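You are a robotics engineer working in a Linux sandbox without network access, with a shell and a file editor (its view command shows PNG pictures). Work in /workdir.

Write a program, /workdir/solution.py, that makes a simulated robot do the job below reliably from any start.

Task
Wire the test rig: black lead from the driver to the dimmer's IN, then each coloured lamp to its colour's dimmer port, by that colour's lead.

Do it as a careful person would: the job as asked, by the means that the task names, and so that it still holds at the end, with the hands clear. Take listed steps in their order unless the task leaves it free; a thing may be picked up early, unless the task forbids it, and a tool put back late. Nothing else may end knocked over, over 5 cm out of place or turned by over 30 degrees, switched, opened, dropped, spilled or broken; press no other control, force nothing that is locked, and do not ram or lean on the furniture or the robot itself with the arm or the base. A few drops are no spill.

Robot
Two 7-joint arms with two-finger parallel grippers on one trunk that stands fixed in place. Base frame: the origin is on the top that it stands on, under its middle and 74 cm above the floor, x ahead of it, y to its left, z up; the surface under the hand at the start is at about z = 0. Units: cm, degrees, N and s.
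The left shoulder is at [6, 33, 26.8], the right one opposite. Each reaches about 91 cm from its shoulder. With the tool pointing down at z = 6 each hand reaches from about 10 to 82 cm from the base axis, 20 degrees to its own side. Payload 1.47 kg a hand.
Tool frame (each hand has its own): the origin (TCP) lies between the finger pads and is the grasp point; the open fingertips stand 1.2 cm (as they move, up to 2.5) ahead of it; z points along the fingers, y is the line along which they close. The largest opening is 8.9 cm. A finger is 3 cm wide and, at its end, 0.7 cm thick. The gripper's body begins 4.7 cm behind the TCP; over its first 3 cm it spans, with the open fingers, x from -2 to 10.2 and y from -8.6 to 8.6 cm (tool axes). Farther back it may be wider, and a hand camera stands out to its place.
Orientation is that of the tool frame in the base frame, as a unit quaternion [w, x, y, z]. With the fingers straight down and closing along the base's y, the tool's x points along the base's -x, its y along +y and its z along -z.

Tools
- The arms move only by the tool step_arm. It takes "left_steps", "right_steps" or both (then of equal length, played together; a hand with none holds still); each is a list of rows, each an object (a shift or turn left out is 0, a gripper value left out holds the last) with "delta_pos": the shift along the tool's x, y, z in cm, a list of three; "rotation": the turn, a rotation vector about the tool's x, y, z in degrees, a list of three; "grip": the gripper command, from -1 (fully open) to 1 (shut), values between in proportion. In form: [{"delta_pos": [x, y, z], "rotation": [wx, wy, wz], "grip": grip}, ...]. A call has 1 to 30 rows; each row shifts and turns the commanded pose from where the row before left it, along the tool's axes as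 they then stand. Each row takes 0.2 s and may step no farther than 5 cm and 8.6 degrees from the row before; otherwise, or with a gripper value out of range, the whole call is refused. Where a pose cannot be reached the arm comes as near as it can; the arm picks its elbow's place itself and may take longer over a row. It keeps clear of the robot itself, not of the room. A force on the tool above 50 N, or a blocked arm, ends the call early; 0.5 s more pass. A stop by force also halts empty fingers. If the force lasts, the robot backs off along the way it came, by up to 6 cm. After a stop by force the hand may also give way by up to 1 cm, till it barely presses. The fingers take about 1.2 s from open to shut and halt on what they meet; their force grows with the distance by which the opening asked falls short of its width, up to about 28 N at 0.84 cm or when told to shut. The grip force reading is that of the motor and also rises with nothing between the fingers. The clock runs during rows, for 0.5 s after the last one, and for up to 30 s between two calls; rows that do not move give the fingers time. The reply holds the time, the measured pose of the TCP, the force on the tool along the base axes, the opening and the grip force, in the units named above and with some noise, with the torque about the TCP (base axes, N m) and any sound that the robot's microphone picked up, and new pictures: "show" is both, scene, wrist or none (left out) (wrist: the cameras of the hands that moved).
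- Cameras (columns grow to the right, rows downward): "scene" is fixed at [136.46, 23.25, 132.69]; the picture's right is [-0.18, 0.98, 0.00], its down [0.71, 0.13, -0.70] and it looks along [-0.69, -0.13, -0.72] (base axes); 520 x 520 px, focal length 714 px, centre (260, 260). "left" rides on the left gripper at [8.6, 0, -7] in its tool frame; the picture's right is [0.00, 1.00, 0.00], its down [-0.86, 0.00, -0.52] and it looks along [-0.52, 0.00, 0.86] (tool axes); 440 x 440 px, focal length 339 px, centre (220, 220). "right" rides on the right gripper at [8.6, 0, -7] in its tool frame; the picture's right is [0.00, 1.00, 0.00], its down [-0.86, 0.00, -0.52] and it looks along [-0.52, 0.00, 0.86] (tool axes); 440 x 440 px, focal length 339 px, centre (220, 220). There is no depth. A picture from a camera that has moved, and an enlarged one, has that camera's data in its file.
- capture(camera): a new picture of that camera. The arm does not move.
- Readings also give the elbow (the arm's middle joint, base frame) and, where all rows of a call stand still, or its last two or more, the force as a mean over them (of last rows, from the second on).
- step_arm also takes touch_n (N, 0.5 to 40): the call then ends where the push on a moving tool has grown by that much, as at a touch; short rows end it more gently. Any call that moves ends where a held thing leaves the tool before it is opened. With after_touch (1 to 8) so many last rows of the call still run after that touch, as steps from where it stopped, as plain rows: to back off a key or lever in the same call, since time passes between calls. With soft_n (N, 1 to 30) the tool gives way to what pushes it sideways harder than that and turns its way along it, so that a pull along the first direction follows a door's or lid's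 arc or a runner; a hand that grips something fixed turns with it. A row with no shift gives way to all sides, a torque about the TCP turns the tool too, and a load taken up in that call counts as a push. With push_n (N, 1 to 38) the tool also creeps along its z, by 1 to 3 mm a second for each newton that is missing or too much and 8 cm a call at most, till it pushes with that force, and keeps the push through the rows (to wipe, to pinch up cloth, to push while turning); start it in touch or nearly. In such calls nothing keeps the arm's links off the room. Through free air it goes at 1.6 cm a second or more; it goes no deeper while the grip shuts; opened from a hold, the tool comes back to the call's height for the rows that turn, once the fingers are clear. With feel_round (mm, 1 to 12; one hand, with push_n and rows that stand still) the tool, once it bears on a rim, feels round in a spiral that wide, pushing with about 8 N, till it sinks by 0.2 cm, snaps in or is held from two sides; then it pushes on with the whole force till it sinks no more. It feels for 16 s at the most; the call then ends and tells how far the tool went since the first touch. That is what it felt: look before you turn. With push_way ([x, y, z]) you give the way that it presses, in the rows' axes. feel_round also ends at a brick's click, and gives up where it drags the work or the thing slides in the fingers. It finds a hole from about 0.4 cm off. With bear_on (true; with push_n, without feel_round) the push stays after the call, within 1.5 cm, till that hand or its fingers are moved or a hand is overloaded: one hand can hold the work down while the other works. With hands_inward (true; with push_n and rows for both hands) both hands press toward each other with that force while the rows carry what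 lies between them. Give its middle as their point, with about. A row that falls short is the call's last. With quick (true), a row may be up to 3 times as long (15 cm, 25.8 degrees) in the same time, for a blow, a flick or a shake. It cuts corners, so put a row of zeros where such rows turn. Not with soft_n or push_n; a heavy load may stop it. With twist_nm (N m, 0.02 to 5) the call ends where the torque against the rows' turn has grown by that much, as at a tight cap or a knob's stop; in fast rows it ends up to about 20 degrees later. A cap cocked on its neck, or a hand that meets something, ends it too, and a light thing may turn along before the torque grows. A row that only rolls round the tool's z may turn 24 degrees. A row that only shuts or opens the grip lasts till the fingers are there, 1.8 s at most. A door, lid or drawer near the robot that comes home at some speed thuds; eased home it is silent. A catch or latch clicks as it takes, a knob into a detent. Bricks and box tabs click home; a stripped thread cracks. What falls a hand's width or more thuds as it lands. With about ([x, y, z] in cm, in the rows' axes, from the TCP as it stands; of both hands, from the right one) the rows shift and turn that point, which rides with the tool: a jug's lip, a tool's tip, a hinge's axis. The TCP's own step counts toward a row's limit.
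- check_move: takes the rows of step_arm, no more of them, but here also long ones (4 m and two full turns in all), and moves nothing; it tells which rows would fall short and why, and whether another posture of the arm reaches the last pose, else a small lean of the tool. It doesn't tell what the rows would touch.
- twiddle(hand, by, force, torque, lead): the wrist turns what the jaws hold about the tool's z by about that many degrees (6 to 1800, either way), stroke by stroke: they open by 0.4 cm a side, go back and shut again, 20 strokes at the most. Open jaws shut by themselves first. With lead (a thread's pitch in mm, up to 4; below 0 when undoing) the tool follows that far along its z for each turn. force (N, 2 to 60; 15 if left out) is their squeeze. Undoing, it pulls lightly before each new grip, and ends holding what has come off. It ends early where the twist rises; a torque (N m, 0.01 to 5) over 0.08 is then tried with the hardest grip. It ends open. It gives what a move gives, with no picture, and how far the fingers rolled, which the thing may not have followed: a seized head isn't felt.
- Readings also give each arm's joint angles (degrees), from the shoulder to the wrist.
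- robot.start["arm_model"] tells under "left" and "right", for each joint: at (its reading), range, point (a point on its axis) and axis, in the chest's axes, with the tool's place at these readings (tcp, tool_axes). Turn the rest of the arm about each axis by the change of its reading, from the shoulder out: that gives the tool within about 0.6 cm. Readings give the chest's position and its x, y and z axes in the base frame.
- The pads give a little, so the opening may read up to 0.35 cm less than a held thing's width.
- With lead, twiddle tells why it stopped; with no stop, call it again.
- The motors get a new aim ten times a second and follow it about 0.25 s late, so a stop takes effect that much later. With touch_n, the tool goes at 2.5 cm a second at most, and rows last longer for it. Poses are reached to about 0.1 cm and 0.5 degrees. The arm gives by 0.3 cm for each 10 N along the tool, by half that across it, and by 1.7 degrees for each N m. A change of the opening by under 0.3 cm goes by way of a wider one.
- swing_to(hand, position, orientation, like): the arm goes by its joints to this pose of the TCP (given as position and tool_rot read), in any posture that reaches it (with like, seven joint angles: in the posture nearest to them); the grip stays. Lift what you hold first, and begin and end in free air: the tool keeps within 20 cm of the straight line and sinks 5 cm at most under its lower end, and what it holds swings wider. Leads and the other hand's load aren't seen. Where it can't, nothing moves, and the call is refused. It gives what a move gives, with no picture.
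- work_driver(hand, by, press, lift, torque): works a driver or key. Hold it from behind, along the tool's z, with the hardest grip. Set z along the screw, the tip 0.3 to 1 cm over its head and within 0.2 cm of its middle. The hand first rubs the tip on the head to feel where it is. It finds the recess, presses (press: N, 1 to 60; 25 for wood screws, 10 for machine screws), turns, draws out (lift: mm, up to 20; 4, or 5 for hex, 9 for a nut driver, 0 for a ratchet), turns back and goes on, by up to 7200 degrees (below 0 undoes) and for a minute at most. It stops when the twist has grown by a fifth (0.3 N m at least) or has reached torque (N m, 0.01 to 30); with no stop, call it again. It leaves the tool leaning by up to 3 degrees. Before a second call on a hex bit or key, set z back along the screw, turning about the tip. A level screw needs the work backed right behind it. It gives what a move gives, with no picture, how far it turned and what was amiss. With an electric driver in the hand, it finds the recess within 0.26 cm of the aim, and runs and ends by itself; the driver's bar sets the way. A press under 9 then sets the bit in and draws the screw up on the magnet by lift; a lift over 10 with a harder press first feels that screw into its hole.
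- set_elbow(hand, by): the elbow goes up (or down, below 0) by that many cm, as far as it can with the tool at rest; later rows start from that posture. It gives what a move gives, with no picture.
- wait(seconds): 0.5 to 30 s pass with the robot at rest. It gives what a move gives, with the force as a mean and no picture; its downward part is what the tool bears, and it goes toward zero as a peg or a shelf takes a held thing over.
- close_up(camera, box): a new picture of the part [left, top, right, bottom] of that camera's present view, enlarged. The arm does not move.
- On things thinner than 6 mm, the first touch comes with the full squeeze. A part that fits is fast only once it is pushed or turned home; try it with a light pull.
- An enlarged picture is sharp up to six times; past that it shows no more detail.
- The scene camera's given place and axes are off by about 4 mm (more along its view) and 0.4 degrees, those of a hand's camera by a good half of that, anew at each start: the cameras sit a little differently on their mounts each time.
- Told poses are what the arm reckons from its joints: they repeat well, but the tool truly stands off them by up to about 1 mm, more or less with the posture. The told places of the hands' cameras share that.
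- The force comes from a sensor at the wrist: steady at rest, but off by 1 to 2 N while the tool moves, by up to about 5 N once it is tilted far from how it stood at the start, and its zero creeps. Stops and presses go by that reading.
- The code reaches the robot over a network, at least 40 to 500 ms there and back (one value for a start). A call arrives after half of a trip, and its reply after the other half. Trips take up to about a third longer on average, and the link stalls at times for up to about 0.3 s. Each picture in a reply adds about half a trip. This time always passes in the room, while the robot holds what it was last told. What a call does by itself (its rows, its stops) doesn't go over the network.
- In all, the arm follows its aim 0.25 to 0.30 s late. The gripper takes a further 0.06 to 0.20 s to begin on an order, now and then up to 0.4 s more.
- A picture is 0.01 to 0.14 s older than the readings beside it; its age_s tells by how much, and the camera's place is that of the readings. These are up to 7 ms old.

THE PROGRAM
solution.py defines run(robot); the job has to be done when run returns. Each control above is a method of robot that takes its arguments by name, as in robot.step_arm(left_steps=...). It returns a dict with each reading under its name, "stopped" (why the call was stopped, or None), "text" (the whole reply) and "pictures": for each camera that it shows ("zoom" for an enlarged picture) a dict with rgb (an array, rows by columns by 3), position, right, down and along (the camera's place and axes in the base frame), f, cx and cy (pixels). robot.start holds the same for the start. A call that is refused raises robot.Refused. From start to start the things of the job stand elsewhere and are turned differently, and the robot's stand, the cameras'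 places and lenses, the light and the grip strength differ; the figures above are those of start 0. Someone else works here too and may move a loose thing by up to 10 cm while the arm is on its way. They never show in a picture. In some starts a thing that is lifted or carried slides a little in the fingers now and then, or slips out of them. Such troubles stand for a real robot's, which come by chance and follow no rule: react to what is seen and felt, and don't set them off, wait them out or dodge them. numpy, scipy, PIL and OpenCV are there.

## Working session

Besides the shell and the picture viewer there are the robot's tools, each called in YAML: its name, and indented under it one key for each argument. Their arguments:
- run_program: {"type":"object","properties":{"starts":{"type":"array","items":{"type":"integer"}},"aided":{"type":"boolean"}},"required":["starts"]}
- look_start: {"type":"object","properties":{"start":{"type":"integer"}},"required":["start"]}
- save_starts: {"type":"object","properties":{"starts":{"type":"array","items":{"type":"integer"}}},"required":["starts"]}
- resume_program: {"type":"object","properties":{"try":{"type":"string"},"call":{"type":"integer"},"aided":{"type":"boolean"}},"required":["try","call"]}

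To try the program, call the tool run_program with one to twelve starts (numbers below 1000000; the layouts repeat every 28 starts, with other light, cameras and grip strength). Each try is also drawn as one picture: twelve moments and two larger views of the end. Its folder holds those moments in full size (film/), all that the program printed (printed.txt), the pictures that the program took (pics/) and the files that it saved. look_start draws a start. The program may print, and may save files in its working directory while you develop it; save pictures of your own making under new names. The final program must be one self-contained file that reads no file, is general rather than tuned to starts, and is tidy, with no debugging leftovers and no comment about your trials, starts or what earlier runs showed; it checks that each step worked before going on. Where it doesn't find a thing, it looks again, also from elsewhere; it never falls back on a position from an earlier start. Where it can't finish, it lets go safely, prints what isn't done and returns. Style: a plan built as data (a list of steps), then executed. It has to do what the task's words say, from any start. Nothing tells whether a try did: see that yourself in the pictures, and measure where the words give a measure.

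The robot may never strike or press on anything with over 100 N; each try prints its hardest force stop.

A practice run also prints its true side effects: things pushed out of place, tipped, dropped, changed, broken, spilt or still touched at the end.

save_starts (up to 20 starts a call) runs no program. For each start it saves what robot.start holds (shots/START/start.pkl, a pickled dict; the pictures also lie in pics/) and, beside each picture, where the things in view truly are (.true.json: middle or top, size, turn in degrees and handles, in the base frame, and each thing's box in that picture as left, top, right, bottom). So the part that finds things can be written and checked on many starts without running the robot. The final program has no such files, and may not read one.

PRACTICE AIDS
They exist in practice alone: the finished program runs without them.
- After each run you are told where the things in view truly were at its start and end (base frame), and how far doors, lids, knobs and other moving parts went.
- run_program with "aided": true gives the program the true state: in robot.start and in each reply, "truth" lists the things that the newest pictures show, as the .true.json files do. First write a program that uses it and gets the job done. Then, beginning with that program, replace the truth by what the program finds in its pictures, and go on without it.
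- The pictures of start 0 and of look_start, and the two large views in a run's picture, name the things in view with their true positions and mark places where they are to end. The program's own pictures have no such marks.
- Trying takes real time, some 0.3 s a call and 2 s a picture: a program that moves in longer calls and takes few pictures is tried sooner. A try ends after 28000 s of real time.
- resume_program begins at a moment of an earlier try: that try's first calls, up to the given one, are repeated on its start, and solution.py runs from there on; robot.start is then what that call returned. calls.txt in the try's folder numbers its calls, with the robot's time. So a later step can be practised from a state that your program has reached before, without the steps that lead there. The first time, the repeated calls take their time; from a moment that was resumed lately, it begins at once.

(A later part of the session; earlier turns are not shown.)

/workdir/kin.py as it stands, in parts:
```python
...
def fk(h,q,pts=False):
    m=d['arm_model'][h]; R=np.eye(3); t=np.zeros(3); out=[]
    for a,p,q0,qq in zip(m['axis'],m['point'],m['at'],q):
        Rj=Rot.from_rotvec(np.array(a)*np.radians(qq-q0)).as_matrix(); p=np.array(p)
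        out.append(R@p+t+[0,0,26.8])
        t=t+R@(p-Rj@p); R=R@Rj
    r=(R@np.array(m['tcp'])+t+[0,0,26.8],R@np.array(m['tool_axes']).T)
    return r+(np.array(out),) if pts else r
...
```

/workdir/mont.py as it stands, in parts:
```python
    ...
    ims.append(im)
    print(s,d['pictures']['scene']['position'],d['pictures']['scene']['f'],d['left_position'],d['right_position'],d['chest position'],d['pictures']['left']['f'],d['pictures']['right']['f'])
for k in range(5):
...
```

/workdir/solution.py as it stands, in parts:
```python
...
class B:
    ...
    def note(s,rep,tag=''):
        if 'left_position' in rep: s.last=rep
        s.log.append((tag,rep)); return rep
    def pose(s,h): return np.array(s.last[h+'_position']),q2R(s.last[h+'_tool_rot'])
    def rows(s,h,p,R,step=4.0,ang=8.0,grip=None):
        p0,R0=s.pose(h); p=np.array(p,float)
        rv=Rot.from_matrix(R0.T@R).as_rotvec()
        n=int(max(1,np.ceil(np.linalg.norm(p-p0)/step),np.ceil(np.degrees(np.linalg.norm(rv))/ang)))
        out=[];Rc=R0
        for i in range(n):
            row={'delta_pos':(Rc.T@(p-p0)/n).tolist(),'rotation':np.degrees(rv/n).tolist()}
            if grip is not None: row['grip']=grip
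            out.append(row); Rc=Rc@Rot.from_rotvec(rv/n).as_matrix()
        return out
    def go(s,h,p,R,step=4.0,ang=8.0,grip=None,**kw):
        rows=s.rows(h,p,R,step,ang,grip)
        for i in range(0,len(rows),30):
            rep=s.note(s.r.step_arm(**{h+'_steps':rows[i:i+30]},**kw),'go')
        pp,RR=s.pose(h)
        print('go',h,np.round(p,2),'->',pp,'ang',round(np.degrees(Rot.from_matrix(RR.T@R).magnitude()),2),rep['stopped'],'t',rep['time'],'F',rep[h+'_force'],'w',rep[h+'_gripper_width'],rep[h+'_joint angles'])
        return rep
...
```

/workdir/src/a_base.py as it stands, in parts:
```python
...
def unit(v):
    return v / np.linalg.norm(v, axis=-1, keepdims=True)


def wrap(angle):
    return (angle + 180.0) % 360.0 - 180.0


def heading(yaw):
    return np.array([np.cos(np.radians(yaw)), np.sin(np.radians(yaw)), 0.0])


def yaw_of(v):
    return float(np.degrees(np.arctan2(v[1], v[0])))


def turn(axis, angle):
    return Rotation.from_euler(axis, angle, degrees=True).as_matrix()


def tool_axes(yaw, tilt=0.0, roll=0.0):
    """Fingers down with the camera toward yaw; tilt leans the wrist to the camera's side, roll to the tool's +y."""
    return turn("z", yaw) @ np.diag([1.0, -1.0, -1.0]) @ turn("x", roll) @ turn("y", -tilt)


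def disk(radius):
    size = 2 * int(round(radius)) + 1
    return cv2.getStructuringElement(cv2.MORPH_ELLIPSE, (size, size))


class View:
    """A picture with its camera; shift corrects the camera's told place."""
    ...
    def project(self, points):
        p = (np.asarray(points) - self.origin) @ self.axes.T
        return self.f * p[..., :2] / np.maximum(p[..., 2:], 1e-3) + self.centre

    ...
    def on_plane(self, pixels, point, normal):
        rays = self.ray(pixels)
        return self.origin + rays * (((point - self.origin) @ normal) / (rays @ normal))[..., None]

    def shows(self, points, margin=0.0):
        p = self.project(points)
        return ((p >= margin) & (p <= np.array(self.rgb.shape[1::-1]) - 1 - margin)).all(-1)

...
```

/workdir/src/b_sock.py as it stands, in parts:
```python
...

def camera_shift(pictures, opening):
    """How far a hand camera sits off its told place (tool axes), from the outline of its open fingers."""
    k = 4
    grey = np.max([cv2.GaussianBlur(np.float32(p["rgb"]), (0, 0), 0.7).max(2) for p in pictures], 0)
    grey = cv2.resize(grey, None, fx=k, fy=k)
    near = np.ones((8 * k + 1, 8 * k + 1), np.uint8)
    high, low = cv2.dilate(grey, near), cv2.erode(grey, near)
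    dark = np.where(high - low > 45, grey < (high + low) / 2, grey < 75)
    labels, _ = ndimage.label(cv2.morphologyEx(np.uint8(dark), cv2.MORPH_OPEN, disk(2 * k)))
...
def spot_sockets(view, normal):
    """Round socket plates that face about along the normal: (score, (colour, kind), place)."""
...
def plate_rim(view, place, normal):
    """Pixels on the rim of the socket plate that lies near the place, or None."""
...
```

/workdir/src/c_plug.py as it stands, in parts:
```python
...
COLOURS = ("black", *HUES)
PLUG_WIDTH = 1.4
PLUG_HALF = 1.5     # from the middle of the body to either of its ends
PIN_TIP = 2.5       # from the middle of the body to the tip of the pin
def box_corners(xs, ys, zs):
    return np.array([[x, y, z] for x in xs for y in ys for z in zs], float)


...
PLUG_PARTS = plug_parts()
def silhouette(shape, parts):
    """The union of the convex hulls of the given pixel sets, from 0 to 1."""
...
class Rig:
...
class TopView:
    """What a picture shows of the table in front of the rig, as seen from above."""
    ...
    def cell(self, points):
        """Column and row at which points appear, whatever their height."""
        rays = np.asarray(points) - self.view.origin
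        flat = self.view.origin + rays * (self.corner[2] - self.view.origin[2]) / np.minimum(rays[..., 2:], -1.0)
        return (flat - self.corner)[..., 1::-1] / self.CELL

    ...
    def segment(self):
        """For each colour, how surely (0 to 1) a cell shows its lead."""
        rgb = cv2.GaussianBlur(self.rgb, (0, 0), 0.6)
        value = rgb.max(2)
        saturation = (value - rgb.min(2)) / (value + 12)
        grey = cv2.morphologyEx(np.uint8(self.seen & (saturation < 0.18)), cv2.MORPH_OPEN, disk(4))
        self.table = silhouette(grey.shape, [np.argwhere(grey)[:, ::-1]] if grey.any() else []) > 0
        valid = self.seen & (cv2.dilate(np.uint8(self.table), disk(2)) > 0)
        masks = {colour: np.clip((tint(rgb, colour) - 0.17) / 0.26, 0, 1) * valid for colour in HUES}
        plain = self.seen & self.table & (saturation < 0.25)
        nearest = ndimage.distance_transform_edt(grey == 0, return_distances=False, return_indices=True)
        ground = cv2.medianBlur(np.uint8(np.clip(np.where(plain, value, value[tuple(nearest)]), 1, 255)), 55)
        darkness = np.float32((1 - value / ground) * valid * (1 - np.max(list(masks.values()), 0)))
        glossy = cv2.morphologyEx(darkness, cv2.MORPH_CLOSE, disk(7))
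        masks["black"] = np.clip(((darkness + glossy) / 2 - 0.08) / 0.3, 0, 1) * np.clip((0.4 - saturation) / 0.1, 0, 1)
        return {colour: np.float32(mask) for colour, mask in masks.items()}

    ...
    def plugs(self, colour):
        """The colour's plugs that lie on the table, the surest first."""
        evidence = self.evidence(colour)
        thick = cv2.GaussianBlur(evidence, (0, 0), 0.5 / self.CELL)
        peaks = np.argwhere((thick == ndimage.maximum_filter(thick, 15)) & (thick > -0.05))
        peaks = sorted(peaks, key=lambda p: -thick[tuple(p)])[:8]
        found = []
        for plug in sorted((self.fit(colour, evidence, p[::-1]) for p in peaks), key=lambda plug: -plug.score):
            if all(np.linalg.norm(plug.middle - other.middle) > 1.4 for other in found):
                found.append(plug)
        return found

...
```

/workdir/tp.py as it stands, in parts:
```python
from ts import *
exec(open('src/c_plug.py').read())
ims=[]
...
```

View /workdir/v/a.png

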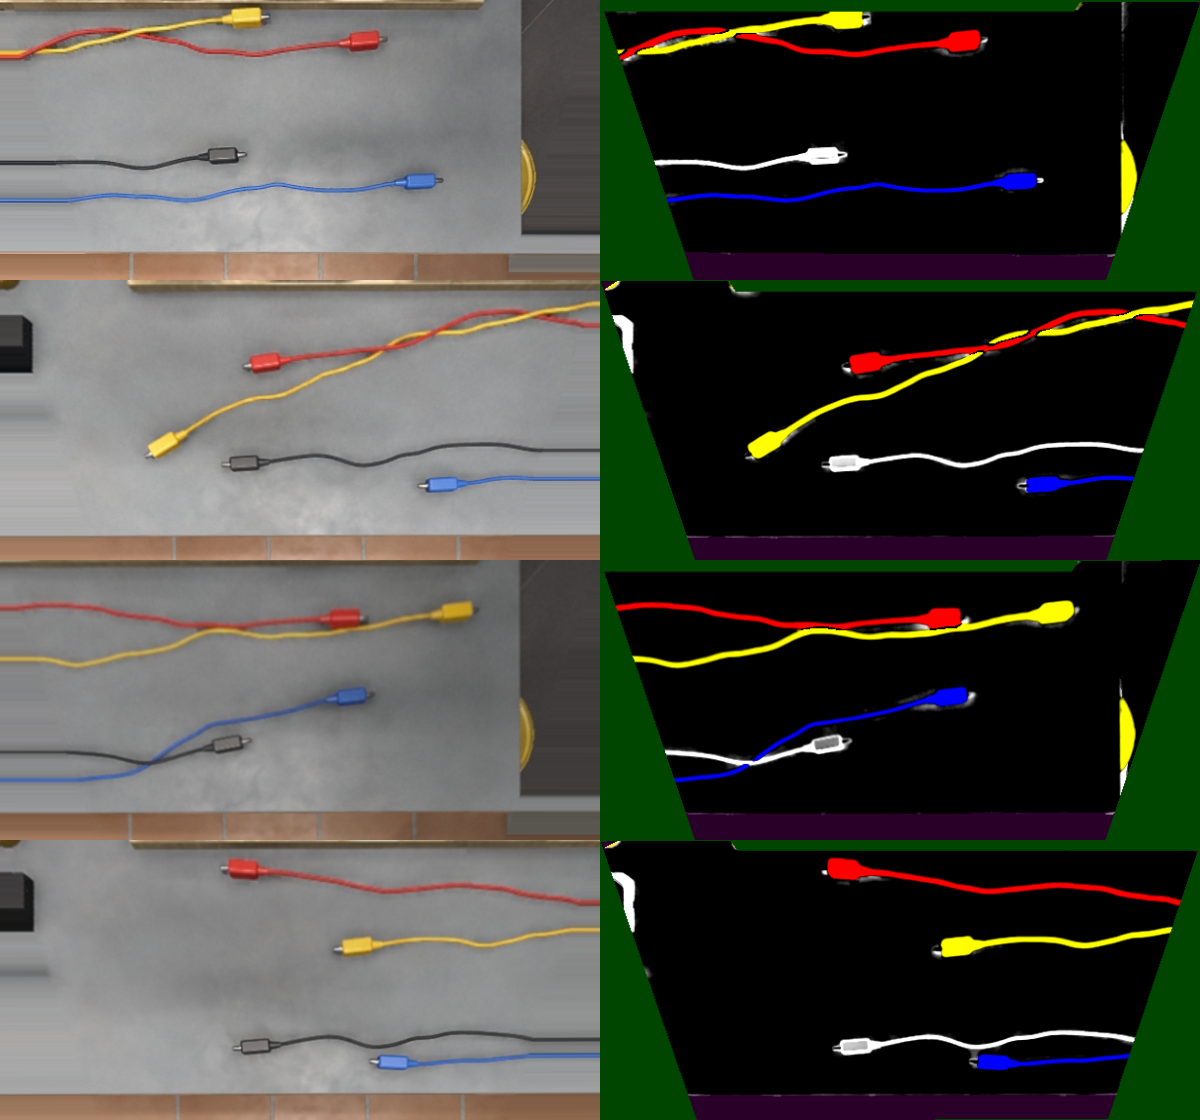

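```bash
cd /workdir; python3 - <<'E'
s=open('src/c_plug.py').read()
s=s.replace('''        grey = cv2.morphologyEx(np.uint8(self.seen & (saturation < 0.18)), cv2.MORPH_OPEN, disk(4))
        self.table = silhouette(grey.shape, [np.argwhere(grey)[:, ::-1]] if grey.any() else []) > 0
''','''        grey = self.seen & (saturation < 0.18)
        grey = cv2.morphologyEx(np.uint8(grey & (value > 0.62 * np.median(value[grey]))), cv2.MORPH_OPEN, disk(2))
        labels, _ = ndimage.label(grey)
        broad = np.isin(labels, labels[cv2.distanceTransform(grey, cv2.DIST_L2, 3) > 1.5 / self.CELL])
        local = self.rig.local(self.points)
        by_rig = (local[..., 0] < 8) & (local[..., 1] > self.rig.ends[0]) & (local[..., 1] < self.rig.ends[1])
        self.table = silhouette(grey.shape, [np.argwhere(broad | by_rig)[:, ::-1]] if broad.any() else []) > 0
''')
s=s.replace('''        peaks = sorted(peaks, key=lambda p: -thick[tuple(p)])[:8]
''','''        around = box_corners((-1.3, 1.3), (-1.3, 1.3), (0,))
        peaks = [p for p in peaks if self.view.shows(self.points[tuple(p)] + around).all()]
        peaks = sorted(peaks, key=lambda p: -thick[tuple(p)])[:8]
''')
s=s.replace('''            if all(np.linalg.norm(plug.middle - other.middle) > 1.4 for other in found):
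''','''            if plug.score > 0.48 and all(np.linalg.norm(plug.middle - other.middle) > 1.4 for other in found):
''')
s+='''
    def value(self, image, points, outside=0.0):
        cells = self.cell(points)
        return ndimage.map_coordinates(np.float32(image), [cells[..., 1], cells[..., 0]], order=1, cval=outside)

    def clutter(self):
        """Cells under any lead or other thing, and cells under something thicker than a lead."""
        masks = [np.uint8(mask > (0.8 if colour == "black" else 0.5)) for colour, mask in self.masks.items()]
        masks = [cv2.morphologyEx(mask, cv2.MORPH_OPEN, disk(1)) for mask in masks]
        return np.max(masks, 0), np.max([cv2.morphologyEx(mask, cv2.MORPH_OPEN, disk(5)) for mask in masks], 0)

    def outline(self, plug):
        parts = [self.cell(part @ turn("z", plug.yaw).T + plug.middle) for part in PLUG_PARTS]
        return silhouette(self.seen.shape, parts)

    def covered(self, plug):
        """Whether another lead lies over the plug's body."""
        spots = box_corners(np.linspace(-1.3, 1.3, 27), np.linspace(-0.45, 0.45, 10), (0.5,))
        spots = spots @ turn("z", plug.yaw).T + plug.middle
        others = np.max([self.masks[c] for c in COLOURS if c != plug.colour], 0)
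        return (self.value(others, spots) > 0.7).mean() > 0.04

    def trace(self, plug, step=0.5):
        """Points along the lead from the plug's tail on, as far as it can be followed."""
        own = cv2.GaussianBlur(self.masks[plug.colour], (0, 0), 1.5)
        yaw = plug.yaw + 180
        path, gap = [plug.middle + (PLUG_HALF + 1.0) * heading(yaw)], 0
        bends = np.arange(-24, 25, 4)
        while gap < 6 and len(path) < 60:
            ahead = np.array([path[-1] + np.outer([0.5, 1.0, 1.5], heading(yaw + bend)) for bend in bends])
            support = self.value(own, ahead)
            best = np.argmax(support @ [0.5, 0.3, 0.2] - 0.002 * np.abs(bends))
            yaw += bends[best]
            path.append(path[-1] + step * heading(yaw))
            gap = gap + 1 if support[best, 0] < 0.35 else 0
        return np.array(path[:len(path) - gap])
'''
open('src/c_plug.py','w').write(s)
E
cat > src/d_grasp.py <<'E'


# ---------------------------------------------------------------- grasps

FULL_OPENING = 8.9
FINGER_REACH = 2.48     # fingertips ahead of the TCP when they are nearly shut
OVERHANG = 0.65         # the plug's middle is held this far ahead of the fingers' middle
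WORK_TILT = 5.0


@dataclass
class Pose:
    position: np.ndarray
    yaw: float
    tilt: float = 0.0
    roll: float = 0.0

    @property
    def axes(self):
        return tool_axes(self.yaw, self.tilt, self.roll)

    def moved(self, shift):
        return Pose(self.position + shift, self.yaw, self.tilt, self.roll)


@dataclass
class Grasp:
    pose: Pose
    opening: float
    cost: float


def gripper_points(opening):
    """Points on the outside of the fingers, their linkage and the camera, in the tool frame."""
    behind_tip = np.arange(0.0, 8.1, 0.5)
    outer = opening / 2 + np.interp(behind_tip, (0, 1.3, 1.5, 3.5, 4.0, 5.5, 6.7), (0.7, 0.7, 1.3, 1.5, 1.9, 3.35, 5.1))
    fingers = [[x * (1.0 if back < 4 else 1.3), share * y, FINGER_REACH - back]
               for back, y in zip(behind_tip, outer) for x in (-1.5, 0, 1.5) for share in np.linspace(-1, 1, 7)]
    return np.vstack([fingers, box_corners(np.linspace(2, 10.2, 8), (-2.5, 0, 2.5), (-4.7, -6.5))])


def hits_rig(rig, filled, pose, opening):
    """Whether the gripper, at the pose or on its way down to it, meets the rig or a plug that sits in it."""
    points = gripper_points(opening)
    points = np.vstack([points - [0, 0, back] for back in (0, 1, 2, 3, 4)]) @ pose.axes.T + pose.position
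    out, along, height = rig.local(points).T
    body = (out < 0.65) & (height < 1.35) | (out < 0.25) & (height < 7.5) | (out < 0.0) & (height < 9.6)
    hit = body & (along > rig.ends[0] - 0.5) & (along < rig.ends[1] + 0.5)
    for name in filled:
        socket = rig.local(rig.sockets[name])
        hit |= (out < 4.8) & (np.abs(along - socket[1]) < 1.3) & (np.abs(height - socket[2]) < 1.3)
    return hit.any()


def resting_pose(spot, yaw, tilt, roll, opening, clearance):
    """The pose with the fingertips' middle over the spot and their lowest corner at the clearance."""
    axes = tool_axes(yaw, tilt, roll)
    corners = box_corners((-1.5, 1.5), (-opening / 2 - 0.7, opening / 2 + 0.7), (0,)) @ axes.T
    height = clearance - corners[:, 2].min()
    tips = spot + axes[:, 2] * (height - spot[2]) / axes[2, 2]
    return Pose(tips - FINGER_REACH * axes[:, 2], yaw, tilt, roll)


def under_fingers(top, image, spot, yaw, inner, opening):
    """The area (cm2) of the image that lies where the fingers come down and close."""
    across = np.arange(inner, opening / 2 + 0.85, 0.1)
    cells = box_corners(np.arange(-1.6, 1.65, 0.1), np.r_[across, -across], (0,))
    return top.value(image, cells @ turn("z", yaw).T + spot).sum() * 0.01


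def plug_grasps(top, plug, filled):
    """Ways to take the plug by its body, camera on the lead's side, the best first."""
    if top.covered(plug):
        return []
    apart = 1 - cv2.dilate(top.outline(plug), disk(2))
    thin, thick = (image * apart for image in top.clutter())
    yaw = plug.yaw + 180
    grasps = []
    for opening, aside in ((2.9, 0.0), (2.3, 0.0), (2.3, 0.22), (2.3, -0.22), (4.2, 0.0)):
        spot = plug.middle + OVERHANG * heading(yaw) + aside * heading(yaw + 90)
        if under_fingers(top, thick, spot, yaw, 0.6, opening) > 0.08:
            continue
        leads = under_fingers(top, thin, spot, yaw, 0.6, opening)
        for tilt in (WORK_TILT, 16.0, -14.0):
            for roll in (0, 7, -7, 14, -14, 20, -20, 26, -26):
                pose = resting_pose(spot, yaw, tilt, roll, opening, 0.15)
                if leads > 0.15:
                    high = resting_pose(spot, yaw, tilt, 0, opening, 0.48)
                    pose = pose.moved(max(0.0, high.position[2] - pose.position[2]) * UP)
                if not hits_rig(top.rig, filled, pose, opening):
                    cost = abs(roll) / 7 + abs(tilt - WORK_TILT) / 3 + abs(opening - 2.9) + 2 * abs(aside)
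                    grasps.append(Grasp(pose, opening, cost + (1.5 + leads if leads > 0.15 else 0)))
    return sorted(grasps, key=lambda grasp: grasp.cost)


def lead_grasps(top, plug, filled):
    """Ways to take the lead behind the plug, the best first."""
    path = top.trace(plug)
    own = np.zeros(top.seen.shape, np.uint8)
    cv2.polylines(own, [np.int32(np.round(top.cell(path)))], False, 1, 7)
    thin, thick = top.clutter()
    others = np.max([top.masks[c] > 0.5 for c in HUES if c != plug.colour], 0)
    thin = np.maximum(thin * (1 - own), others)
    grasps = []
    for i in range(3, len(path) - 3):
        yaw = yaw_of(path[i + 3] - path[i - 3])
        bare = top.value(top.masks[plug.colour], np.linspace(path[i - 3:i + 3], path[i - 2:i + 4], 4)) > 0.4
        for opening in (1.8, 1.2):
            crowd = sum(weight * under_fingers(top, image, path[i], yaw, 0.05, opening)
                        for weight, image in ((1, thin), (5, thick)))
            for flip in (0, 180):
                pose = resting_pose(path[i], yaw + flip, 0.0, 0.0, opening, 0.03)
                if not hits_rig(top.rig, filled, pose, opening):
                    cost = 0.25 * i + 12 * crowd + 15 * (1 - bare.mean()) + 2 * (1.8 - opening) + flip / 180
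                    grasps.append(Grasp(pose, opening, cost))
    return sorted(grasps, key=lambda grasp: grasp.cost)
E
cat > src/e_hand.py <<'E'
E
cat > src/f_job.py <<'E'


# ---------------------------------------------------------------- arms

SIDE = {"left": 1.0, "right": -1.0}
OTHER = {"left": "right", "right": "left"}
LOOKOUT = {"left": Pose(np.array([43.0, 25.0, 32.0]), 0.0), "right": Pose(np.array([43.0, -16.0, 32.0]), 0.0)}
ELBOW_UP = [0, -30, 0, 120, 0, 80, 0]


class Setback(Exception):
    """A step did not work out and has to be taken up again."""


class Arms:
    """Moves the hands through poses given in the base frame."""

    def __init__(self, robot):
        self.robot = robot
        self.state = robot.start
        self.camera_shift = {hand: np.zeros(3) for hand in SIDE}
        self.shoulder = {hand: np.array(robot.start["arm_model"][hand]["point"][0]) + robot.start["chest position"]
                         for hand in SIDE}

    def bearing(self, hand, position):
        return yaw_of(position - self.shoulder[hand])

    def span(self, hand, position):
        return np.linalg.norm((position - self.shoulder[hand])[:2])

    def wrist_yaw(self, hand, position, yaw):
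        """The same yaw, counted so that it lies within the wrist's range."""
        bearing = self.bearing(hand, position)
        return bearing + wrap(yaw - bearing)

    def pose(self, hand):
        w, x, y, z = self.state[hand + "_tool_rot"]
        upright = Rotation.from_quat([x, y, z, w]) * Rotation.from_euler("x", 180, degrees=True)
        yaw, roll, tilt = upright.as_euler("ZXY", degrees=True)
        position = np.array(self.state[hand + "_position"], float)
        return Pose(position, self.wrist_yaw(hand, position, yaw), tilt, roll)

    def opening(self, hand):
        return self.state[hand + "_gripper_width"]

    def force(self, hand):
        return np.array(self.state[hand + "_force"], float)

    def step(self, rows, **options):
        self.state = self.robot.step_arm(**{hand + "_steps": r for hand, r in rows.items()}, **options)
        return self.state

    def rows(self, hand, waypoints, pace):
        rows, here = [], self.pose(hand)
        for goal in waypoints:
            start = np.array([*here.position, here.yaw, here.tilt, here.roll])
            change = np.array([*goal.position, goal.yaw, goal.tilt, goal.roll]) - start
            count = int(max(np.linalg.norm(change[:3]) / pace, np.linalg.norm(change[3:]) / 7.0)) + 1
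            for i in range(1, count + 1):
                values = start + change * i / count
                there = Pose(values[:3], *values[3:])
                rows.append({"delta_pos": (here.axes.T @ (there.position - here.position)).tolist(),
                             "rotation": Rotation.from_matrix(here.axes.T @ there.axes).as_rotvec(degrees=True).tolist()})
                here = there
        return rows

    def move(self, paths, pace=4.5, opening=None, **options):
        """Takes each hand through its waypoints; tells whether all arrived."""
        rows = {hand: self.rows(hand, waypoints, pace) for hand, waypoints in paths.items()}
        count = max(map(len, rows.values()))
        for hand in rows:
            rows[hand] += [{}] * (count - len(rows[hand]))
            if opening is not None:
                rows[hand][0]["grip"] = 1 - 2 * opening / FULL_OPENING
        for first in range(0, count, 30):
            if self.step({hand: r[first:first + 30] for hand, r in rows.items()}, **options)["stopped"]:
                break
        return all(self.is_at(hand, waypoints[-1]) for hand, waypoints in paths.items())

    def is_at(self, hand, goal):
        pose = self.pose(hand)
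        angle = np.degrees(Rotation.from_matrix(pose.axes.T @ goal.axes).magnitude())
        return np.linalg.norm(pose.position - goal.position) < 0.5 and angle < 3

    def go(self, hand, *waypoints, **options):
        if not (self.move({hand: waypoints}, **options)
                or not self.state["stopped"] and self.move({hand: waypoints[-1:]}, **options)):
            raise Setback(f"the {hand} hand did not arrive ({self.state['stopped'] or 'out of reach'})")

    def nudge(self, hand, shift):
        self.step({hand: [{"delta_pos": (self.pose(hand).axes.T @ shift).tolist()}]})

    def grip(self, hand, opening):
        self.step({hand: [{"grip": 1 - 2 * opening / FULL_OPENING}]})
        return self.opening(hand)

    def reaches(self, hand, *waypoints):
        rows = self.rows(hand, waypoints, 4.5)
        return len(rows) > 30 or "short" not in self.robot.check_move(**{hand + "_steps": rows})["text"]

    def swing(self, hand, pose):
        x, y, z, w = Rotation.from_matrix(pose.axes).as_quat().tolist()
        self.state = self.robot.swing_to(hand=hand, position=pose.position.tolist(), orientation=[w, x, y, z], like=ELBOW_UP)

    def picture(self, hand, box=None):
        if box is None:
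            return self.robot.capture(camera=hand)["pictures"][hand]
        return self.robot.close_up(camera=hand, box=[int(b) for b in box])["pictures"]["zoom"]

    def view_of(self, hand, picture):
        tool = np.array([picture["right"], picture["down"], picture["along"]]).T @ CAMERA_AXES
        return View(picture, tool @ self.camera_shift[hand])

    def look(self, hand, box=None):
        return self.view_of(hand, self.picture(hand, box))


# ---------------------------------------------------------------- the job

@dataclass(frozen=True)
class Step:
    """Put a plug of the colour's lead into that colour's socket on the device."""
    colour: str
    device: str

    @property
    def socket(self):
        return self.colour, self.device


PLAN = [
    Step("black", "driver"), Step("black", "dimmer"),
    Step("yellow", "lamp"), Step("yellow", "dimmer"),
    Step("red", "lamp"), Step("red", "dimmer"),
    Step("blue", "lamp"), Step("blue", "dimmer"),
]
HOVER_HEIGHT = 13.0
CARRY_HEIGHT = 8.5


def partner(step):
    return next(other for other in PLAN if other.colour == step.colour and other != step)


def name_sockets(candidates):
    """The best candidate for each socket; of the two black ones, the dimmer's is next to its coloured ports."""
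    sockets, black = {}, []
    for _, name, place in sorted(candidates, key=lambda c: -c[0]):
        if name[0] != "black":
            sockets.setdefault(name, place)
        elif all(np.linalg.norm(place - other) > 3 for other in black):
            black.append(place)
    ports = [place for name, place in sockets.items() if name[1] == "dimmer"]
    if ports and len(black) >= 2:
        black = sorted(black[:2], key=lambda place: min(np.linalg.norm(place - port) for port in ports))
        sockets["black", "dimmer"], sockets["black", "driver"] = black
    return sockets


def face_normal(sockets, about):
    places = np.array(list(sockets.values())) * [1, 1, 0]
    normal = np.cross(UP, np.linalg.svd(places - places.mean(0))[2][0])
    return normal * np.sign(normal @ about)


class Job:
    def __init__(self, robot):
        self.robot = robot
        self.arms = Arms(robot)
        self.rig = None
        self.filled = set()
        self.tops = []

    # -- the rig

    def find_rig(self):
        arms = self.arms
        for hand in SIDE:
            arms.swing(hand, LOOKOUT[hand])
        pictures, sockets = [], {}
        for shift in ((0, 0, 0), (-3, 10, -8), (-3, -10, -8), (10, 0, 0), (5, 15, 0), (5, -20, 0)):
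            if pictures:
                arms.move({hand: [LOOKOUT[hand].moved(shift)] for hand in SIDE})
            pictures += [(hand, arms.picture(hand)) for hand in SIDE]
            sockets = name_sockets([c for _, p in pictures for c in spot_sockets(View(p), heading(0))])
            if len(sockets) == len(PLAN):
                break
        else:
            raise Setback("the rig's sockets were not all found")
        normal = face_normal(sockets, heading(0))
        names = sorted(sockets, key=lambda name: sockets[name][1])
        near = {}
        for pair in zip(names[4:], names[:4]):
            arms.move({hand: [Pose(sockets[name] + 10 * normal + 6 * UP, yaw_of(normal), 25.0)]
                       for hand, name in zip(SIDE, pair)})
            for hand, name in zip(SIDE, pair):
                near[name] = (hand, arms.picture(hand))
        pictures += near.values()
        for hand in SIDE:
            shift = camera_shift([p for h, p in pictures if h == hand], arms.opening(hand))
            if shift is not None:
                arms.camera_shift[hand] = shift
        for name in names:
            view = arms.view_of(*near[name])
            spotted = [c for c in spot_sockets(view, normal) if np.linalg.norm(c[2] - sockets[name]) < 2]
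            place = max(spotted, key=lambda c: c[0])[2] if spotted else sockets[name]
            rim = plate_rim(view, place, normal)
            if rim is not None:
                def misfit(shift):
                    centre = place + [*shift, 0]
                    return np.linalg.norm(view.on_plane(rim, centre, normal) - centre, axis=1) - SOCKET_RADIUS
                place = place + [*least_squares(misfit, [0.0, 0.0]).x, 0]
            sockets[name] = place
            LOG("socket", name, place, rim is not None)
        self.rig = Rig(sockets, face_normal(sockets, normal))

    # -- finding a plug

    def retreat(self, hand, goal):
        """Waypoints that bring the empty hand up first and then to the goal."""
        pose = self.arms.pose(hand)
        return [pose.moved(max(0.0, HOVER_HEIGHT - pose.position[2]) * UP), goal]

    def survey(self, colour, wanted):
        """The colour's loose plugs, from as many places as it takes to see the wanted number."""
        plugs, self.tops = [], []
        for shift in ((0, 0, 0), (-6, 12, -6), (-6, -14, -6), (6, 0, -8)):
            self.arms.move({hand: self.retreat(hand, LOOKOUT[hand].moved(shift)) for hand in SIDE})
            tops = [TopView(self.arms.look(hand), self.rig, self.filled) for hand in SIDE]
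            self.tops += tops
            for plug in sorted((p for top in tops for p in top.plugs(colour)), key=lambda p: -p.score):
                if all(np.linalg.norm(plug.middle - other.middle) > 2 for other in plugs):
                    plugs.append(plug)
            if sum(plug.score > 0.58 for plug in plugs) >= wanted:
                break
        LOG("survey", plugs)
        return sorted(plugs, key=lambda p: -p.score)[:wanted]

    def choose_plug(self, step):
        other_end = partner(step).socket
        plugs = self.survey(step.colour, 1 if other_end in self.filled else 2)
        if not plugs:
            raise Setback(f"no loose {step.colour} plug is in sight")
        way = self.rig.sockets[step.socket] - self.rig.sockets[other_end]
        return max(plugs, key=lambda plug: plug.middle @ way)

    def choose_hand(self, *places):
        return min(SIDE, key=lambda hand: max(self.arms.span(hand, place) for place in places))

    def hover(self, hand, plug, height=HOVER_HEIGHT, ahead=1.5):
        position = plug.middle * [1, 1, 0] + ahead * heading(plug.yaw) + height * UP
        position = position + max(0.0, 4 - self.rig.local(position)[0]) * self.rig.normal
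        bearing = self.arms.bearing(hand, position)
        return Pose(position, bearing + np.clip(wrap(plug.yaw + 180 - bearing), -160, 160))

    def approach(self, hand, plug, socket):
        """Brings the hand over the plug, the other hand out of the way, and finds the plug again from there."""
        other = OTHER[hand]
        room = max(SIDE[other] * place[1] for place in (plug.middle, socket)) + 30
        aside = np.clip(room - SIDE[other] * LOOKOUT[other].position[1], 0, 18)
        parked = LOOKOUT[other].moved([0, SIDE[other] * aside, 0])
        for _ in range(3):
            self.arms.move({hand: [self.hover(hand, plug)], other: [parked]}, opening=2.9)
            top = TopView(self.arms.look(hand), self.rig, self.filled)
            found = top.plugs(plug.colour)
            LOG("close", found)
            if not found:
                break
            before, plug = plug, max(found, key=lambda p: p.score - 0.02 * np.linalg.norm(p.middle - plug.middle))
            if np.linalg.norm(plug.middle - before.middle) < 2.5 and abs(wrap(plug.yaw - before.yaw)) < 25:
                return top, plug
        raise Setback(f"the {plug.colour} plug is no longer where it was seen")

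    # -- taking hold

    def take(self, hand, grasps):
        """Shuts the hand in the first grasp that the arm reaches; gives the opening that is left."""
        arms = self.arms
        for grasp in grasps[:8]:
            pose = grasp.pose
            pose.yaw = arms.wrist_yaw(hand, pose.position, pose.yaw)
            above, near = (pose.moved(-back * pose.axes[:, 2]) for back in (7.5, 1.8))
            if arms.reaches(hand, above, pose):
                break
        else:
            return None
        LOG("grasp", grasp)
        arms.go(hand, above, near, pace=2.5, opening=grasp.opening)
        arms.move({hand: [pose]}, pace=0.5, touch_n=6)
        short = arms.pose(hand).position[2] - pose.position[2]
        LOG("down", short, arms.state["stopped"], arms.force(hand))
        return arms.grip(hand, 0.0) if short < 0.45 else None

    def let_go(self, hand):
        arms = self.arms
        arms.grip(hand, min(arms.opening(hand) + 1.0, FULL_OPENING) if arms.state[hand + "_finger_force"] > 5
                  else arms.opening(hand))
        pose = arms.pose(hand)
        arms.move({hand: [pose.moved(-max(0.0, HOVER_HEIGHT - 2 - pose.position[2]) * pose.axes[:, 2])]}, pace=2.5)

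    def clear_shift(self, step, plug, grip):
        """The shift of the grip point that leaves the plug in the open."""
        anchor = self.rig.sockets[partner(step).socket] if partner(step).socket in self.filled else None
        area = box_corners(np.arange(-3.0, 3.1, 0.25), np.arange(-2.75, 2.8, 0.25), (0,))
        clutter = [(top, sum(top.clutter()) * (cv2.dilate(top.masks[plug.colour], disk(3)) < 0.5)) for top in self.tops]
        grip = np.array([*grip[:2], plug.middle[2]])
        length = np.linalg.norm(grip - plug.middle)
        options = []
        for yaw in range(0, 360, 20):
            for distance in (4, 6, 8, 11, 14):
                shift = distance * heading(yaw)
                middle, way = plug.middle + shift, plug.yaw
                if length > 6:
                    if shift @ (grip - plug.middle) < 0:
                        continue
                    middle = plug.middle
                    for point in np.linspace(grip, grip + shift, 12):
                        middle = point + length * unit(middle - point)
                    way = yaw_of(middle - grip - shift)
                points = area @ turn("z", way).T + middle
                if np.max([top.value(top.table & top.seen, points) for top in self.tops], 0).mean() < 0.98:
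                    continue
                cost = 0.1 * distance + 60 * np.max([top.value(image, points) for top, image in clutter], 0).mean()
                cost += sum(max(0.0, 9 - self.rig.local(p)[0]) + max(0.0, self.rig.local(p)[0] - 21) for p in (middle, grip + shift))
                cost += 0.3 * max(0.0, 4 + shift @ heading(plug.yaw))
                if anchor is not None:
                    cost += 2 * max(0.0, np.linalg.norm(grip + shift - anchor) - max(np.linalg.norm(grip - anchor), 25 - length))
                options.append((cost, shift))
        if not options:
            raise Setback("there is no clear place on the table")
        return min(options, key=lambda option: option[0])[1]

    def free_plug(self, hand, step, plug):
        """Draws a plug that the fingers cannot get at into the open, by its lead."""
        arms = self.arms
        arms.move({hand: [self.hover(hand, plug, 24.0, -6.0)]})
        top = TopView(arms.look(hand), self.rig, self.filled)
        plug = min(top.plugs(plug.colour) + [plug], key=lambda p: np.linalg.norm(p.middle - plug.middle) or 3)
        width = self.take(hand, lead_grasps(top, plug, self.filled))
        LOG("lead", width)
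        if width is None or not 0.05 < width < 0.6:
            raise Setback(f"the {plug.colour} lead could not be taken")
        pose = arms.pose(hand)
        shift = self.clear_shift(step, plug, pose.position)
        LOG("shift", shift)
        arms.move({hand: [pose.moved(0.7 * UP), pose.moved(shift + 0.7 * UP), pose.moved(shift + 0.4 * UP)]}, pace=1.2)
        self.let_go(hand)

    def pick_up(self, step):
        """Takes the step's plug; gives the hand and the plug's middle in its tool frame."""
        arms, socket = self.arms, self.rig.sockets[step.socket]
        plug = self.choose_plug(step)
        hand = self.choose_hand(plug.middle, socket)
        top, plug = self.approach(hand, plug, socket)
        width = self.take(hand, plug_grasps(top, plug, self.filled))
        LOG("width", hand, width)
        if width is None or abs(width - PLUG_WIDTH) > 0.2:
            self.let_go(hand)
            if width is None or width > PLUG_WIDTH:
                self.free_plug(hand, step, plug)
            raise Setback(f"the {step.colour} plug could not be taken where it lay")
        pose = arms.pose(hand)
        middle = plug.middle * [1, 1, np.cos(np.radians(pose.roll)) + abs(np.sin(np.radians(pose.roll)))]
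        held = pose.axes.T @ (middle - pose.position) * [1, 0, 1]
        arms.go(hand, pose.moved(pose.axes[:, 2] * (CARRY_HEIGHT - pose.position[2]) / pose.axes[2, 2]), pace=1.5)
        return hand, held, pose.tilt

    # -- plugging in

    def plug_in(self, step):
        arms, socket, normal = self.arms, self.rig.sockets[step.socket], self.rig.normal
        hand, held, tilt = self.pick_up(step)
        TAG("held0", hand, held, tilt, step); arms.look(hand, (150, 225, 290, 365))

        def facing(gap, rise=0.0):
            pose = Pose(socket + (PIN_TIP + gap) * normal + rise * UP, yaw_of(normal), tilt)
            return pose.moved(-pose.axes @ held)

        arms.go(hand, facing(4.5, 2.4), pace=2.0)
        TAG("held1", hand, held, tilt, step); arms.look(hand, (150, 225, 290, 365))
        if abs(arms.opening(hand) - PLUG_WIDTH) > 0.3:
            raise Setback("the plug slipped out")
        arms.go(hand, facing(1.2, 2.0), facing(0.7), pace=1.2)
        TAG("held2", hand, held, tilt, step); arms.look(hand, (150, 225, 290, 365))
        reply = arms.step({hand: [{}] * 10}, push_n=17, push_way=(arms.pose(hand).axes.T @ -normal).tolist(), feel_round=5)
        left = (arms.pose(hand).position - facing(-1.0).position)
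        LOG("push", left, reply.get("heard"), reply["stopped"], [v for k, v in reply.items() if "since" in k])
        before = arms.force(hand)
        arms.nudge(hand, 0.22 * normal)
        pull = (before - arms.force(hand)) @ normal
        arms.nudge(hand, -0.22 * normal)
        LOG("pull", pull)
        if pull < 2 or left @ normal > 0.5:
            arms.move({hand: [arms.pose(hand).moved(2 * normal), facing(8.0, -3.0)]}, pace=1.0)
            raise Setback("the plug did not go home")
        self.let_go(hand)
        self.filled.add(step.socket)

    def carry_out(self, step):
        for _ in range(6):
            try:
                LOG("STEP", step)
                self.plug_in(step)
                return
            except Setback as setback:
                print(f"{step.colour} lead to the {step.device}: {setback}")
                LOG("SETBACK", setback)
                for hand in SIDE:
                    if self.arms.pose(hand).position[2] < HOVER_HEIGHT - 3:
                        self.let_go(hand)


def run(robot):
    job = Job(robot)
    job.find_rig()
    for step in PLAN:
        job.carry_out(step)
    job.arms.move({hand: job.retreat(hand, LOOKOUT[hand]) for hand in SIDE}, opening=FULL_OPENING)
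    for hand in SIDE: job.arms.look(hand)
    print(len(job.filled))
E
cat > src/z_dev.py <<'E'


import pickle, sys, traceback
_log, _lines, _tag, _st = [], [], [None], {"n": 0, "t": 0, "pics": 0}
np.set_printoptions(precision=2, suppress=True, legacy="1.25")
def LOG(*a):
    import re
    s = " ".join(str(x) for x in a)
    s = re.sub(r"(\.\d\d)\d+", r"\1", s).replace("array", "")
    _lines.append(f"[{_st['n']} p{_st['pics']-1} t{_st['t']:.0f}] " + s)
def TAG(*a): _tag[0] = tuple(x.socket if isinstance(x, Step) else x for x in a)
class _Proxy:
    def __init__(s, r): s._r = r; s.start = r.start; s.Refused = r.Refused; s.last = r.start
    def __getattr__(s, name):
        def call(**kw):
            _st["n"] += 1
            rep = getattr(s._r, name)(**kw)
            if "time" in rep: _st["t"] = rep["time"]; s.last = rep
            if rep.get("heard") and rep.get("heard") != "snap": LOG("HEARD", rep["heard"])
            if rep.get("stopped") and "feel_round" not in kw: LOG("STOP", rep["stopped"][:110])
            if name == "check_move" and "short" in rep["text"]: LOG("CHECK", rep["text"][:200])
            _st["pics"] += len(rep.get("pictures", {}))
            f = sys._getframe(1); names = []
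            while f: names.append(f.f_code.co_name); f = f.f_back
            who = [n for n in names if n in Job.__dict__]
            j = _st.get("job")
            _log.append((who[0] if who else "", dict(rep, call=name, kw=kw, n=_st["n"], info=_tag[0], state={k: v for k, v in s.last.items() if k not in ("pictures", "truth")},
                        shift=dict(j.arms.camera_shift), filled=set(j.filled), rig=j.rig and (dict(j.rig.sockets), j.rig.normal))))
            _tag[0] = None
            return rep
        return call
_run, _init = run, Job.__init__
def _init2(s, r): _init(s, r); _st["job"] = s
Job.__init__ = _init2
def run(robot):
    try:
        _run(_Proxy(robot))
        j = _st["job"]; v = View(robot.capture(camera="scene")["pictures"]["scene"])
        names = sorted(j.rig.sockets, key=lambda n: j.rig.sockets[n][1])
        ims = []
        for grp in (names[:2], names[2:6], names[6:]):
            c = np.mean([j.rig.sockets[n] for n in grp], 0) + [2, 0, 0]; u = v.project(c); r = 11 * v.f / np.linalg.norm(c - v.origin)
            u = np.clip(u, r, 519 - r)
            ims.append(robot.close_up(camera="scene", box=[int(x) for x in (*(u - r), *(u + r))])["pictures"]["zoom"]["rgb"])
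        cv2.imwrite("endview.png", np.hstack(ims)[:, :, ::-1])
    except Exception:
        LOG(traceback.format_exc()); raise
    finally:
        pickle.dump(_log, open("log.pkl", "wb")); open("log.txt", "w").write("\n".join(_lines) + "\n")
E
cat > build.sh <<'E'
#!/bin/bash
cd /workdir; cat src/[a-f]_*.py src/z_dev.py > solution.py; python3 -c "import solution"
E
chmod +x build.sh; ./build.sh; python3 -c "
from solution import *
R=tool_axes(100,12,-20); print((Rotation.from_matrix(R)*Rotation.from_euler('x',180,degrees=True)).as_euler('ZXY',degrees=True))"
```

```text
[100. -20.  12.]
```

run_program:
  starts: [1,4]
  aided: true

```text
start 1: the program ran to its end; ended at 251 s after 183 calls; force stops 0; side effects: none; picture: runs/008_start1/film.png
truly, at the start (base frame, cm): blue lead middle [43.2, 18.6, 0.2]; blue plug middle [46.6, -0.6, 0.7], turned -63.0 degrees; blue plug middle [39.8, 37.8, 0.7], turned 112.0 degrees; black lead middle [42.1, -1.0, 0.2]; black plug middle [44.4, -20.3, 0.7], turned -65.0 degrees; black plug middle [39.7, 18.4, 0.7], turned 114.0 degrees; yellow lead middle [36.0, 4.6, 0.2]; yellow plug middle [35.6, -21.4, 0.7], turned -90.0 degrees; yellow plug middle [36.2, 30.6, 0.7], turned 110.0 degrees; red lead middle [31.5, 7.0, 0.2]; red plug middle [32.1, -19.0, 0.7], turned -95.0 degrees; red plug middle [30.7, 33.0, 0.7], turned 89.0 degrees
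truly, at the end (base frame, cm): blue lead middle [35.6, 18.1, 2.3]; blue plug middle [25.6, 12.2, 4.3], turned -158.0 degrees; blue plug middle [25.6, 24.5, 4.3], turned -135.0 degrees; black lead middle [33.7, -4.8, 3.7]; black plug middle [25.6, -15.0, 4.3], turned -174.0 degrees; black plug middle [25.5, -2.2, 4.2], turned -121.0 degrees; yellow lead middle [35.4, 19.1, 1.9]; yellow plug middle [25.6, 2.6, 4.3], turned -136.0 degrees; yellow plug middle [25.6, 37.5, 4.3], turned -142.0 degrees; red lead middle [35.8, -10.3, 1.7]; red plug middle [25.6, -27.5, 4.3], turned 122.0 degrees; red plug middle [25.6, 7.4, 4.3], turned -159.0 degrees
8

start 4: the program ran to its end; ended at 438 s after 283 calls; force stops 0; side effects: none; picture: runs/008_start4/film.png
truly, at the start (base frame, cm): blue lead middle [43.1, 17.6, 0.2]; blue plug middle [42.8, -1.9, 0.7], turned -74.0 degrees; blue plug middle [43.5, 37.1, 0.7], turned 102.0 degrees; black lead middle [41.1, 11.0, 0.2]; black plug middle [40.9, -8.5, 0.7], turned -72.0 degrees; black plug middle [41.1, 30.5, 0.7], turned 107.0 degrees; yellow lead middle [27.2, 14.1, 0.2]; yellow plug middle [27.2, -11.9, 0.7], turned -89.0 degrees; yellow plug middle [27.0, 40.0, 0.7], turned 111.0 degrees; red lead middle [31.3, 2.6, 0.2]; red plug middle [31.5, -23.3, 0.7], turned -96.0 degrees; red plug middle [31.0, 28.6, 0.7], turned 88.0 degrees
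truly, at the end (base frame, cm): blue lead middle [35.6, 18.2, 2.3]; blue plug middle [25.6, 12.2, 4.3], turned 171.0 degrees; blue plug middle [25.6, 24.5, 4.3], turned 143.0 degrees; black lead middle [35.5, -8.7, 2.3]; black plug middle [25.6, -15.0, 4.3], turned 157.0 degrees; black plug middle [25.6, -2.2, 4.3], turned 144.0 degrees; yellow lead middle [35.7, 19.9, 1.8]; yellow plug middle [25.6, 2.6, 4.3], turned 157.0 degrees; yellow plug middle [25.6, 37.5, 4.3], turned 126.0 degrees; red lead middle [35.8, -10.0, 1.7]; red plug middle [25.6, -27.5, 4.3], turned 141.0 degrees; red plug middle [25.6, 7.4, 4.3], turned 166.0 degrees
yellow lead to the lamp: the yellow plug could not be taken where it lay
yellow lead to the lamp: the yellow plug could not be taken where it lay
yellow lead to the lamp: the yellow plug could not be taken where it lay
yellow lead to the lamp: the yellow plug could not be taken where it lay
yellow lead to the lamp: the plug did not go home
yellow lead to the dimmer: the yellow plug could not be taken where it lay
yellow lead to the dimmer: the yellow plug could not be taken where it lay
8
```

```bash
cd /workdir; grep -v socket runs/008_start4/log.txt | sed 's/colour=//g;s/middle=//g;s/Plug//g;s/position=//;s/Grasp(pose=Pose//;s/stopped in row 10 (.* hand): it sank.*measured one/sank/' | cut -c1-190 | sed -n 17,100p
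```

```text
[56 p21 t88] STEP Step('yellow', device='lamp')
[59 p23 t91] survey [('yellow', ([ 27.23, -11.8 ,   0.7 ]), yaw=-91.5, score=0.88), ('yellow', ([26.95, 40.09,  0.7 ]), yaw=91.5, score=0.87)]
[61 p24 t96] close [('yellow', ([27.23, 40.21,  0.7 ]), yaw=90.0, score=0.87)]
[62 p24 t96] grasp (([28.56, 39.29,  3.43]), yaw=-90.0, tilt=5.0, roll=-26), opening=2.9, cost=3.71)
[64 p24 t101] down -0.11 None [-0.2 -0.2  0. ]
[65 p24 t103] width left 0.0
[67 p24 t106] SETBACK the yellow plug could not be taken where it lay
[69 p24 t108] STEP Step('yellow', device='lamp')
[72 p26 t112] survey [('yellow', ([ 27.24, -11.83,   0.7 ]), yaw=-90.0, score=0.89), ('yellow', ([27.13, 40.14,  0.7 ]), yaw=90.75, score=0.88)]
[74 p27 t117] close [('yellow', ([27.41, 40.19,  0.7 ]), yaw=90.0, score=0.87)]
[75 p27 t117] grasp (([28.74, 39.28,  3.43]), yaw=-89.99, tilt=5.0, roll=-26), opening=2.9, cost=3.71)
[77 p27 t122] down -0.02 None [ 0.3 -0.2 -0.1]
[78 p27 t123] STOP stopped in row 1 (left hand): the held thing left the tool; the commanded pose is now the measured one
[78 p27 t123] width left 0.0
[80 p27 t126] SETBACK the yellow plug could not be taken where it lay
[80 p27 t126] STEP Step('yellow', device='lamp')
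[83 p29 t130] survey [('yellow', ([27.21, 40.08,  0.7 ]), yaw=92.25, score=0.89), ('yellow', ([ 27.22, -11.79,   0.7 ]), yaw=-91.5, score=0.88)]
[85 p30 t134] close [('yellow', ([27.5 , 40.21,  0.7 ]), yaw=90.75, score=0.87)]
[86 p30 t134] grasp (([28.84, 39.31,  3.43]), yaw=-89.24, tilt=5.0, roll=-26), opening=2.9, cost=3.71)
[88 p30 t139] down 0.01 None [0.6 0.1 0.2]
[89 p30 t140] width left 0.0
[91 p30 t144] SETBACK the yellow plug could not be taken where it lay
[93 p30 t146] STEP Step('yellow', device='lamp')
[96 p32 t150] survey [('yellow', ([27.24, 40.08,  0.7 ]), yaw=91.5, score=0.89), ('yellow', ([ 27.22, -11.79,   0.7 ]), yaw=-91.5, score=0.88)]
[98 p33 t154] close [('yellow', ([27.51, 40.17,  0.7 ]), yaw=90.0, score=0.87)]
[99 p33 t154] grasp (([28.84, 39.25,  3.43]), yaw=-90.0, tilt=5.0, roll=-26), opening=2.9, cost=3.71)
[101 p33 t159] down -0.00 None [0.4 0.1 0.2]
[102 p33 t161] STOP stopped in row 1 (left hand): the held thing left the tool; the commanded pose is now the measured one
[102 p33 t161] width left 0.0
[104 p33 t164] SETBACK the yellow plug could not be taken where it lay
[104 p33 t164] STEP Step('yellow', device='lamp')
[107 p35 t167] survey [('yellow', ([27.47, 40.18,  0.7 ]), yaw=91.5, score=0.89), ('yellow', ([ 27.22, -11.74,   0.7 ]), yaw=-91.5, score=0.88)]
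[109 p36 t172] close [('yellow', ([27.68, 40.26,  0.7 ]), yaw=90.0, score=0.88)]
[110 p36 t172] grasp (([28.6 , 39.38,  3.23]), yaw=-89.99, tilt=5.0, roll=-20), opening=2.3, cost=3.45)
[112 p36 t176] down 0.02 None [ 0.4 -0.3  0. ]
[113 p36 t178] width left 1.52
[120 p39 t199] push [-1.06  0.07 -0.23] None sank [[-1.68, 0.02, -0.38]]
[122 p39 t201] pull 0.19
[123 p39 t204] SETBACK the plug did not go home
[125 p39 t208] STEP Step('yellow', device='lamp')
[128 p41 t210] survey [('yellow', ([34.56, 38.55,  0.7 ]), yaw=156.0, score=0.90), ('yellow', ([27.8 , -5.49,  0.7 ]), yaw=-102.75, score=0.88)]
[130 p42 t213] close [('yellow', ([34.59, 38.7 ,  0.7 ]), yaw=157.5, score=0.89)]
[131 p42 t213] grasp (([35.36, 38.38,  2.75]), yaw=-22.49, tilt=5.0, roll=0), opening=2.9, cost=0.0)
[133 p42 t217] down 0.05 None [ 0.6 -0.3 -0.1]
[134 p42 t219] width left 1.41
[141 p45 t229] push [-0.42 -0.14  0.15] snap sank [[-0.71, 0.05, 0.11]]
[143 p45 t231] pull 6.69
[145 p45 t233] STEP Step('yellow', device='dimmer')
[148 p47 t237] survey [('yellow', ([27.77, -5.48,  0.7 ]), yaw=-102.75, score=0.88)]
[150 p48 t242] close [('yellow', ([27.56, -5.45,  0.7 ]), yaw=-101.25, score=0.79)]
[151 p48 t242] grasp (([28.91, -5.87,  3.58]), yaw=78.75, tilt=-14.0, roll=26), opening=2.9, cost=10.04)
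[153 p48 t246] down -0.02 None [-0.5 -0.9  1. ]
[154 p48 t248] STOP stopped in row 1 (right hand): the held thing left the tool; the commanded pose is now the measured one
[154 p48 t248] width right 0.0
[156 p48 t251] SETBACK the yellow plug could not be taken where it lay
[156 p48 t251] STEP Step('yellow', device='dimmer')
[159 p50 t254] survey [('yellow', ([26.98, -5.27,  0.7 ]), yaw=-108.75, score=0.83)]
[161 p51 t258] close [('yellow', ([26.55, -6.05,  0.7 ]), yaw=72.75, score=0.71)]
[163 p52 t265] close [('yellow', ([27.05, -5.44,  0.7 ]), yaw=-106.5, score=0.81)]
[165 p53 t271] close [('yellow', ([26.8 , -5.28,  0.7 ]), yaw=-107.25, score=0.66)]
[165 p53 t271] width right None
[170 p54 t275] grasp (([30.76,  5.4 ,  2.51]), yaw=55.16, tilt=0.0, roll=0.0), opening=1.8, cost=17.95)
[172 p54 t281] STOP stopped in row 4 (right hand): the force on the tool changed by as much as was asked; the commanded pose now l
[172 p54 t281] down 0.35 stopped in row 4 (right hand): the force on the tool changed by as much as was asked; the commanded pose now lies on the row's line, as far along as the tool got [-0
[173 p54 t282] lead 0.36
[173 p54 t282] shift [10.72  9.    0.  ]
[176 p54 t289] SETBACK the yellow plug could not be taken where it lay
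[176 p54 t289] STEP Step('yellow', device='dimmer')
[179 p56 t292] survey [('yellow', ([34.13,  6.3 ,  0.7 ]), yaw=-132.75, score=0.83)]
[181 p57 t295] close [('yellow', ([33.97,  5.84,  0.7 ]), yaw=-132.0, score=0.82)]
[182 p57 t295] grasp (([34.52,  6.46,  3.08]), yaw=47.99, tilt=5.0, roll=0), opening=2.9, cost=2.63)
[184 p57 t299] down 0.01 None [ 0.6  0.1 -0.1]
[185 p57 t301] width left 1.41
[192 p60 t312] push [-0.32 -0.1   0.21] snap sank [[-0.7, 0.0, 0.12]]
[194 p60 t314] pull 4.40
[196 p60 t316] STEP Step('red', device='lamp')
[199 p62 t319] survey [('red', ([31.01, 28.88,  0.7 ]), yaw=96.0, score=0.85), ('red', ([ 31.53, -22.18,   0.7 ]), yaw=-97.5, score=0.85)]
[201 p63 t323] close [('red', ([ 31.32, -22.18,   0.7 ]), yaw=-96.0, score=0.83)]
[202 p63 t323] grasp (([ 31.4 , -21.35,   2.75]), yaw=84.0, tilt=5.0, roll=0), opening=2.9, cost=0.0)
[204 p63 t327] down -0.03 None [-0.4 -0.3  0.2]
[205 p63 t329] width right 1.41
[212 p66 t340] push [-0.25 -0.07  0.21] snap sank [[-0.79, -0.02, 0.16]]
[214 p66 t342] pull 6.19
[216 p66 t345] STEP Step('red', device='dimmer')
```

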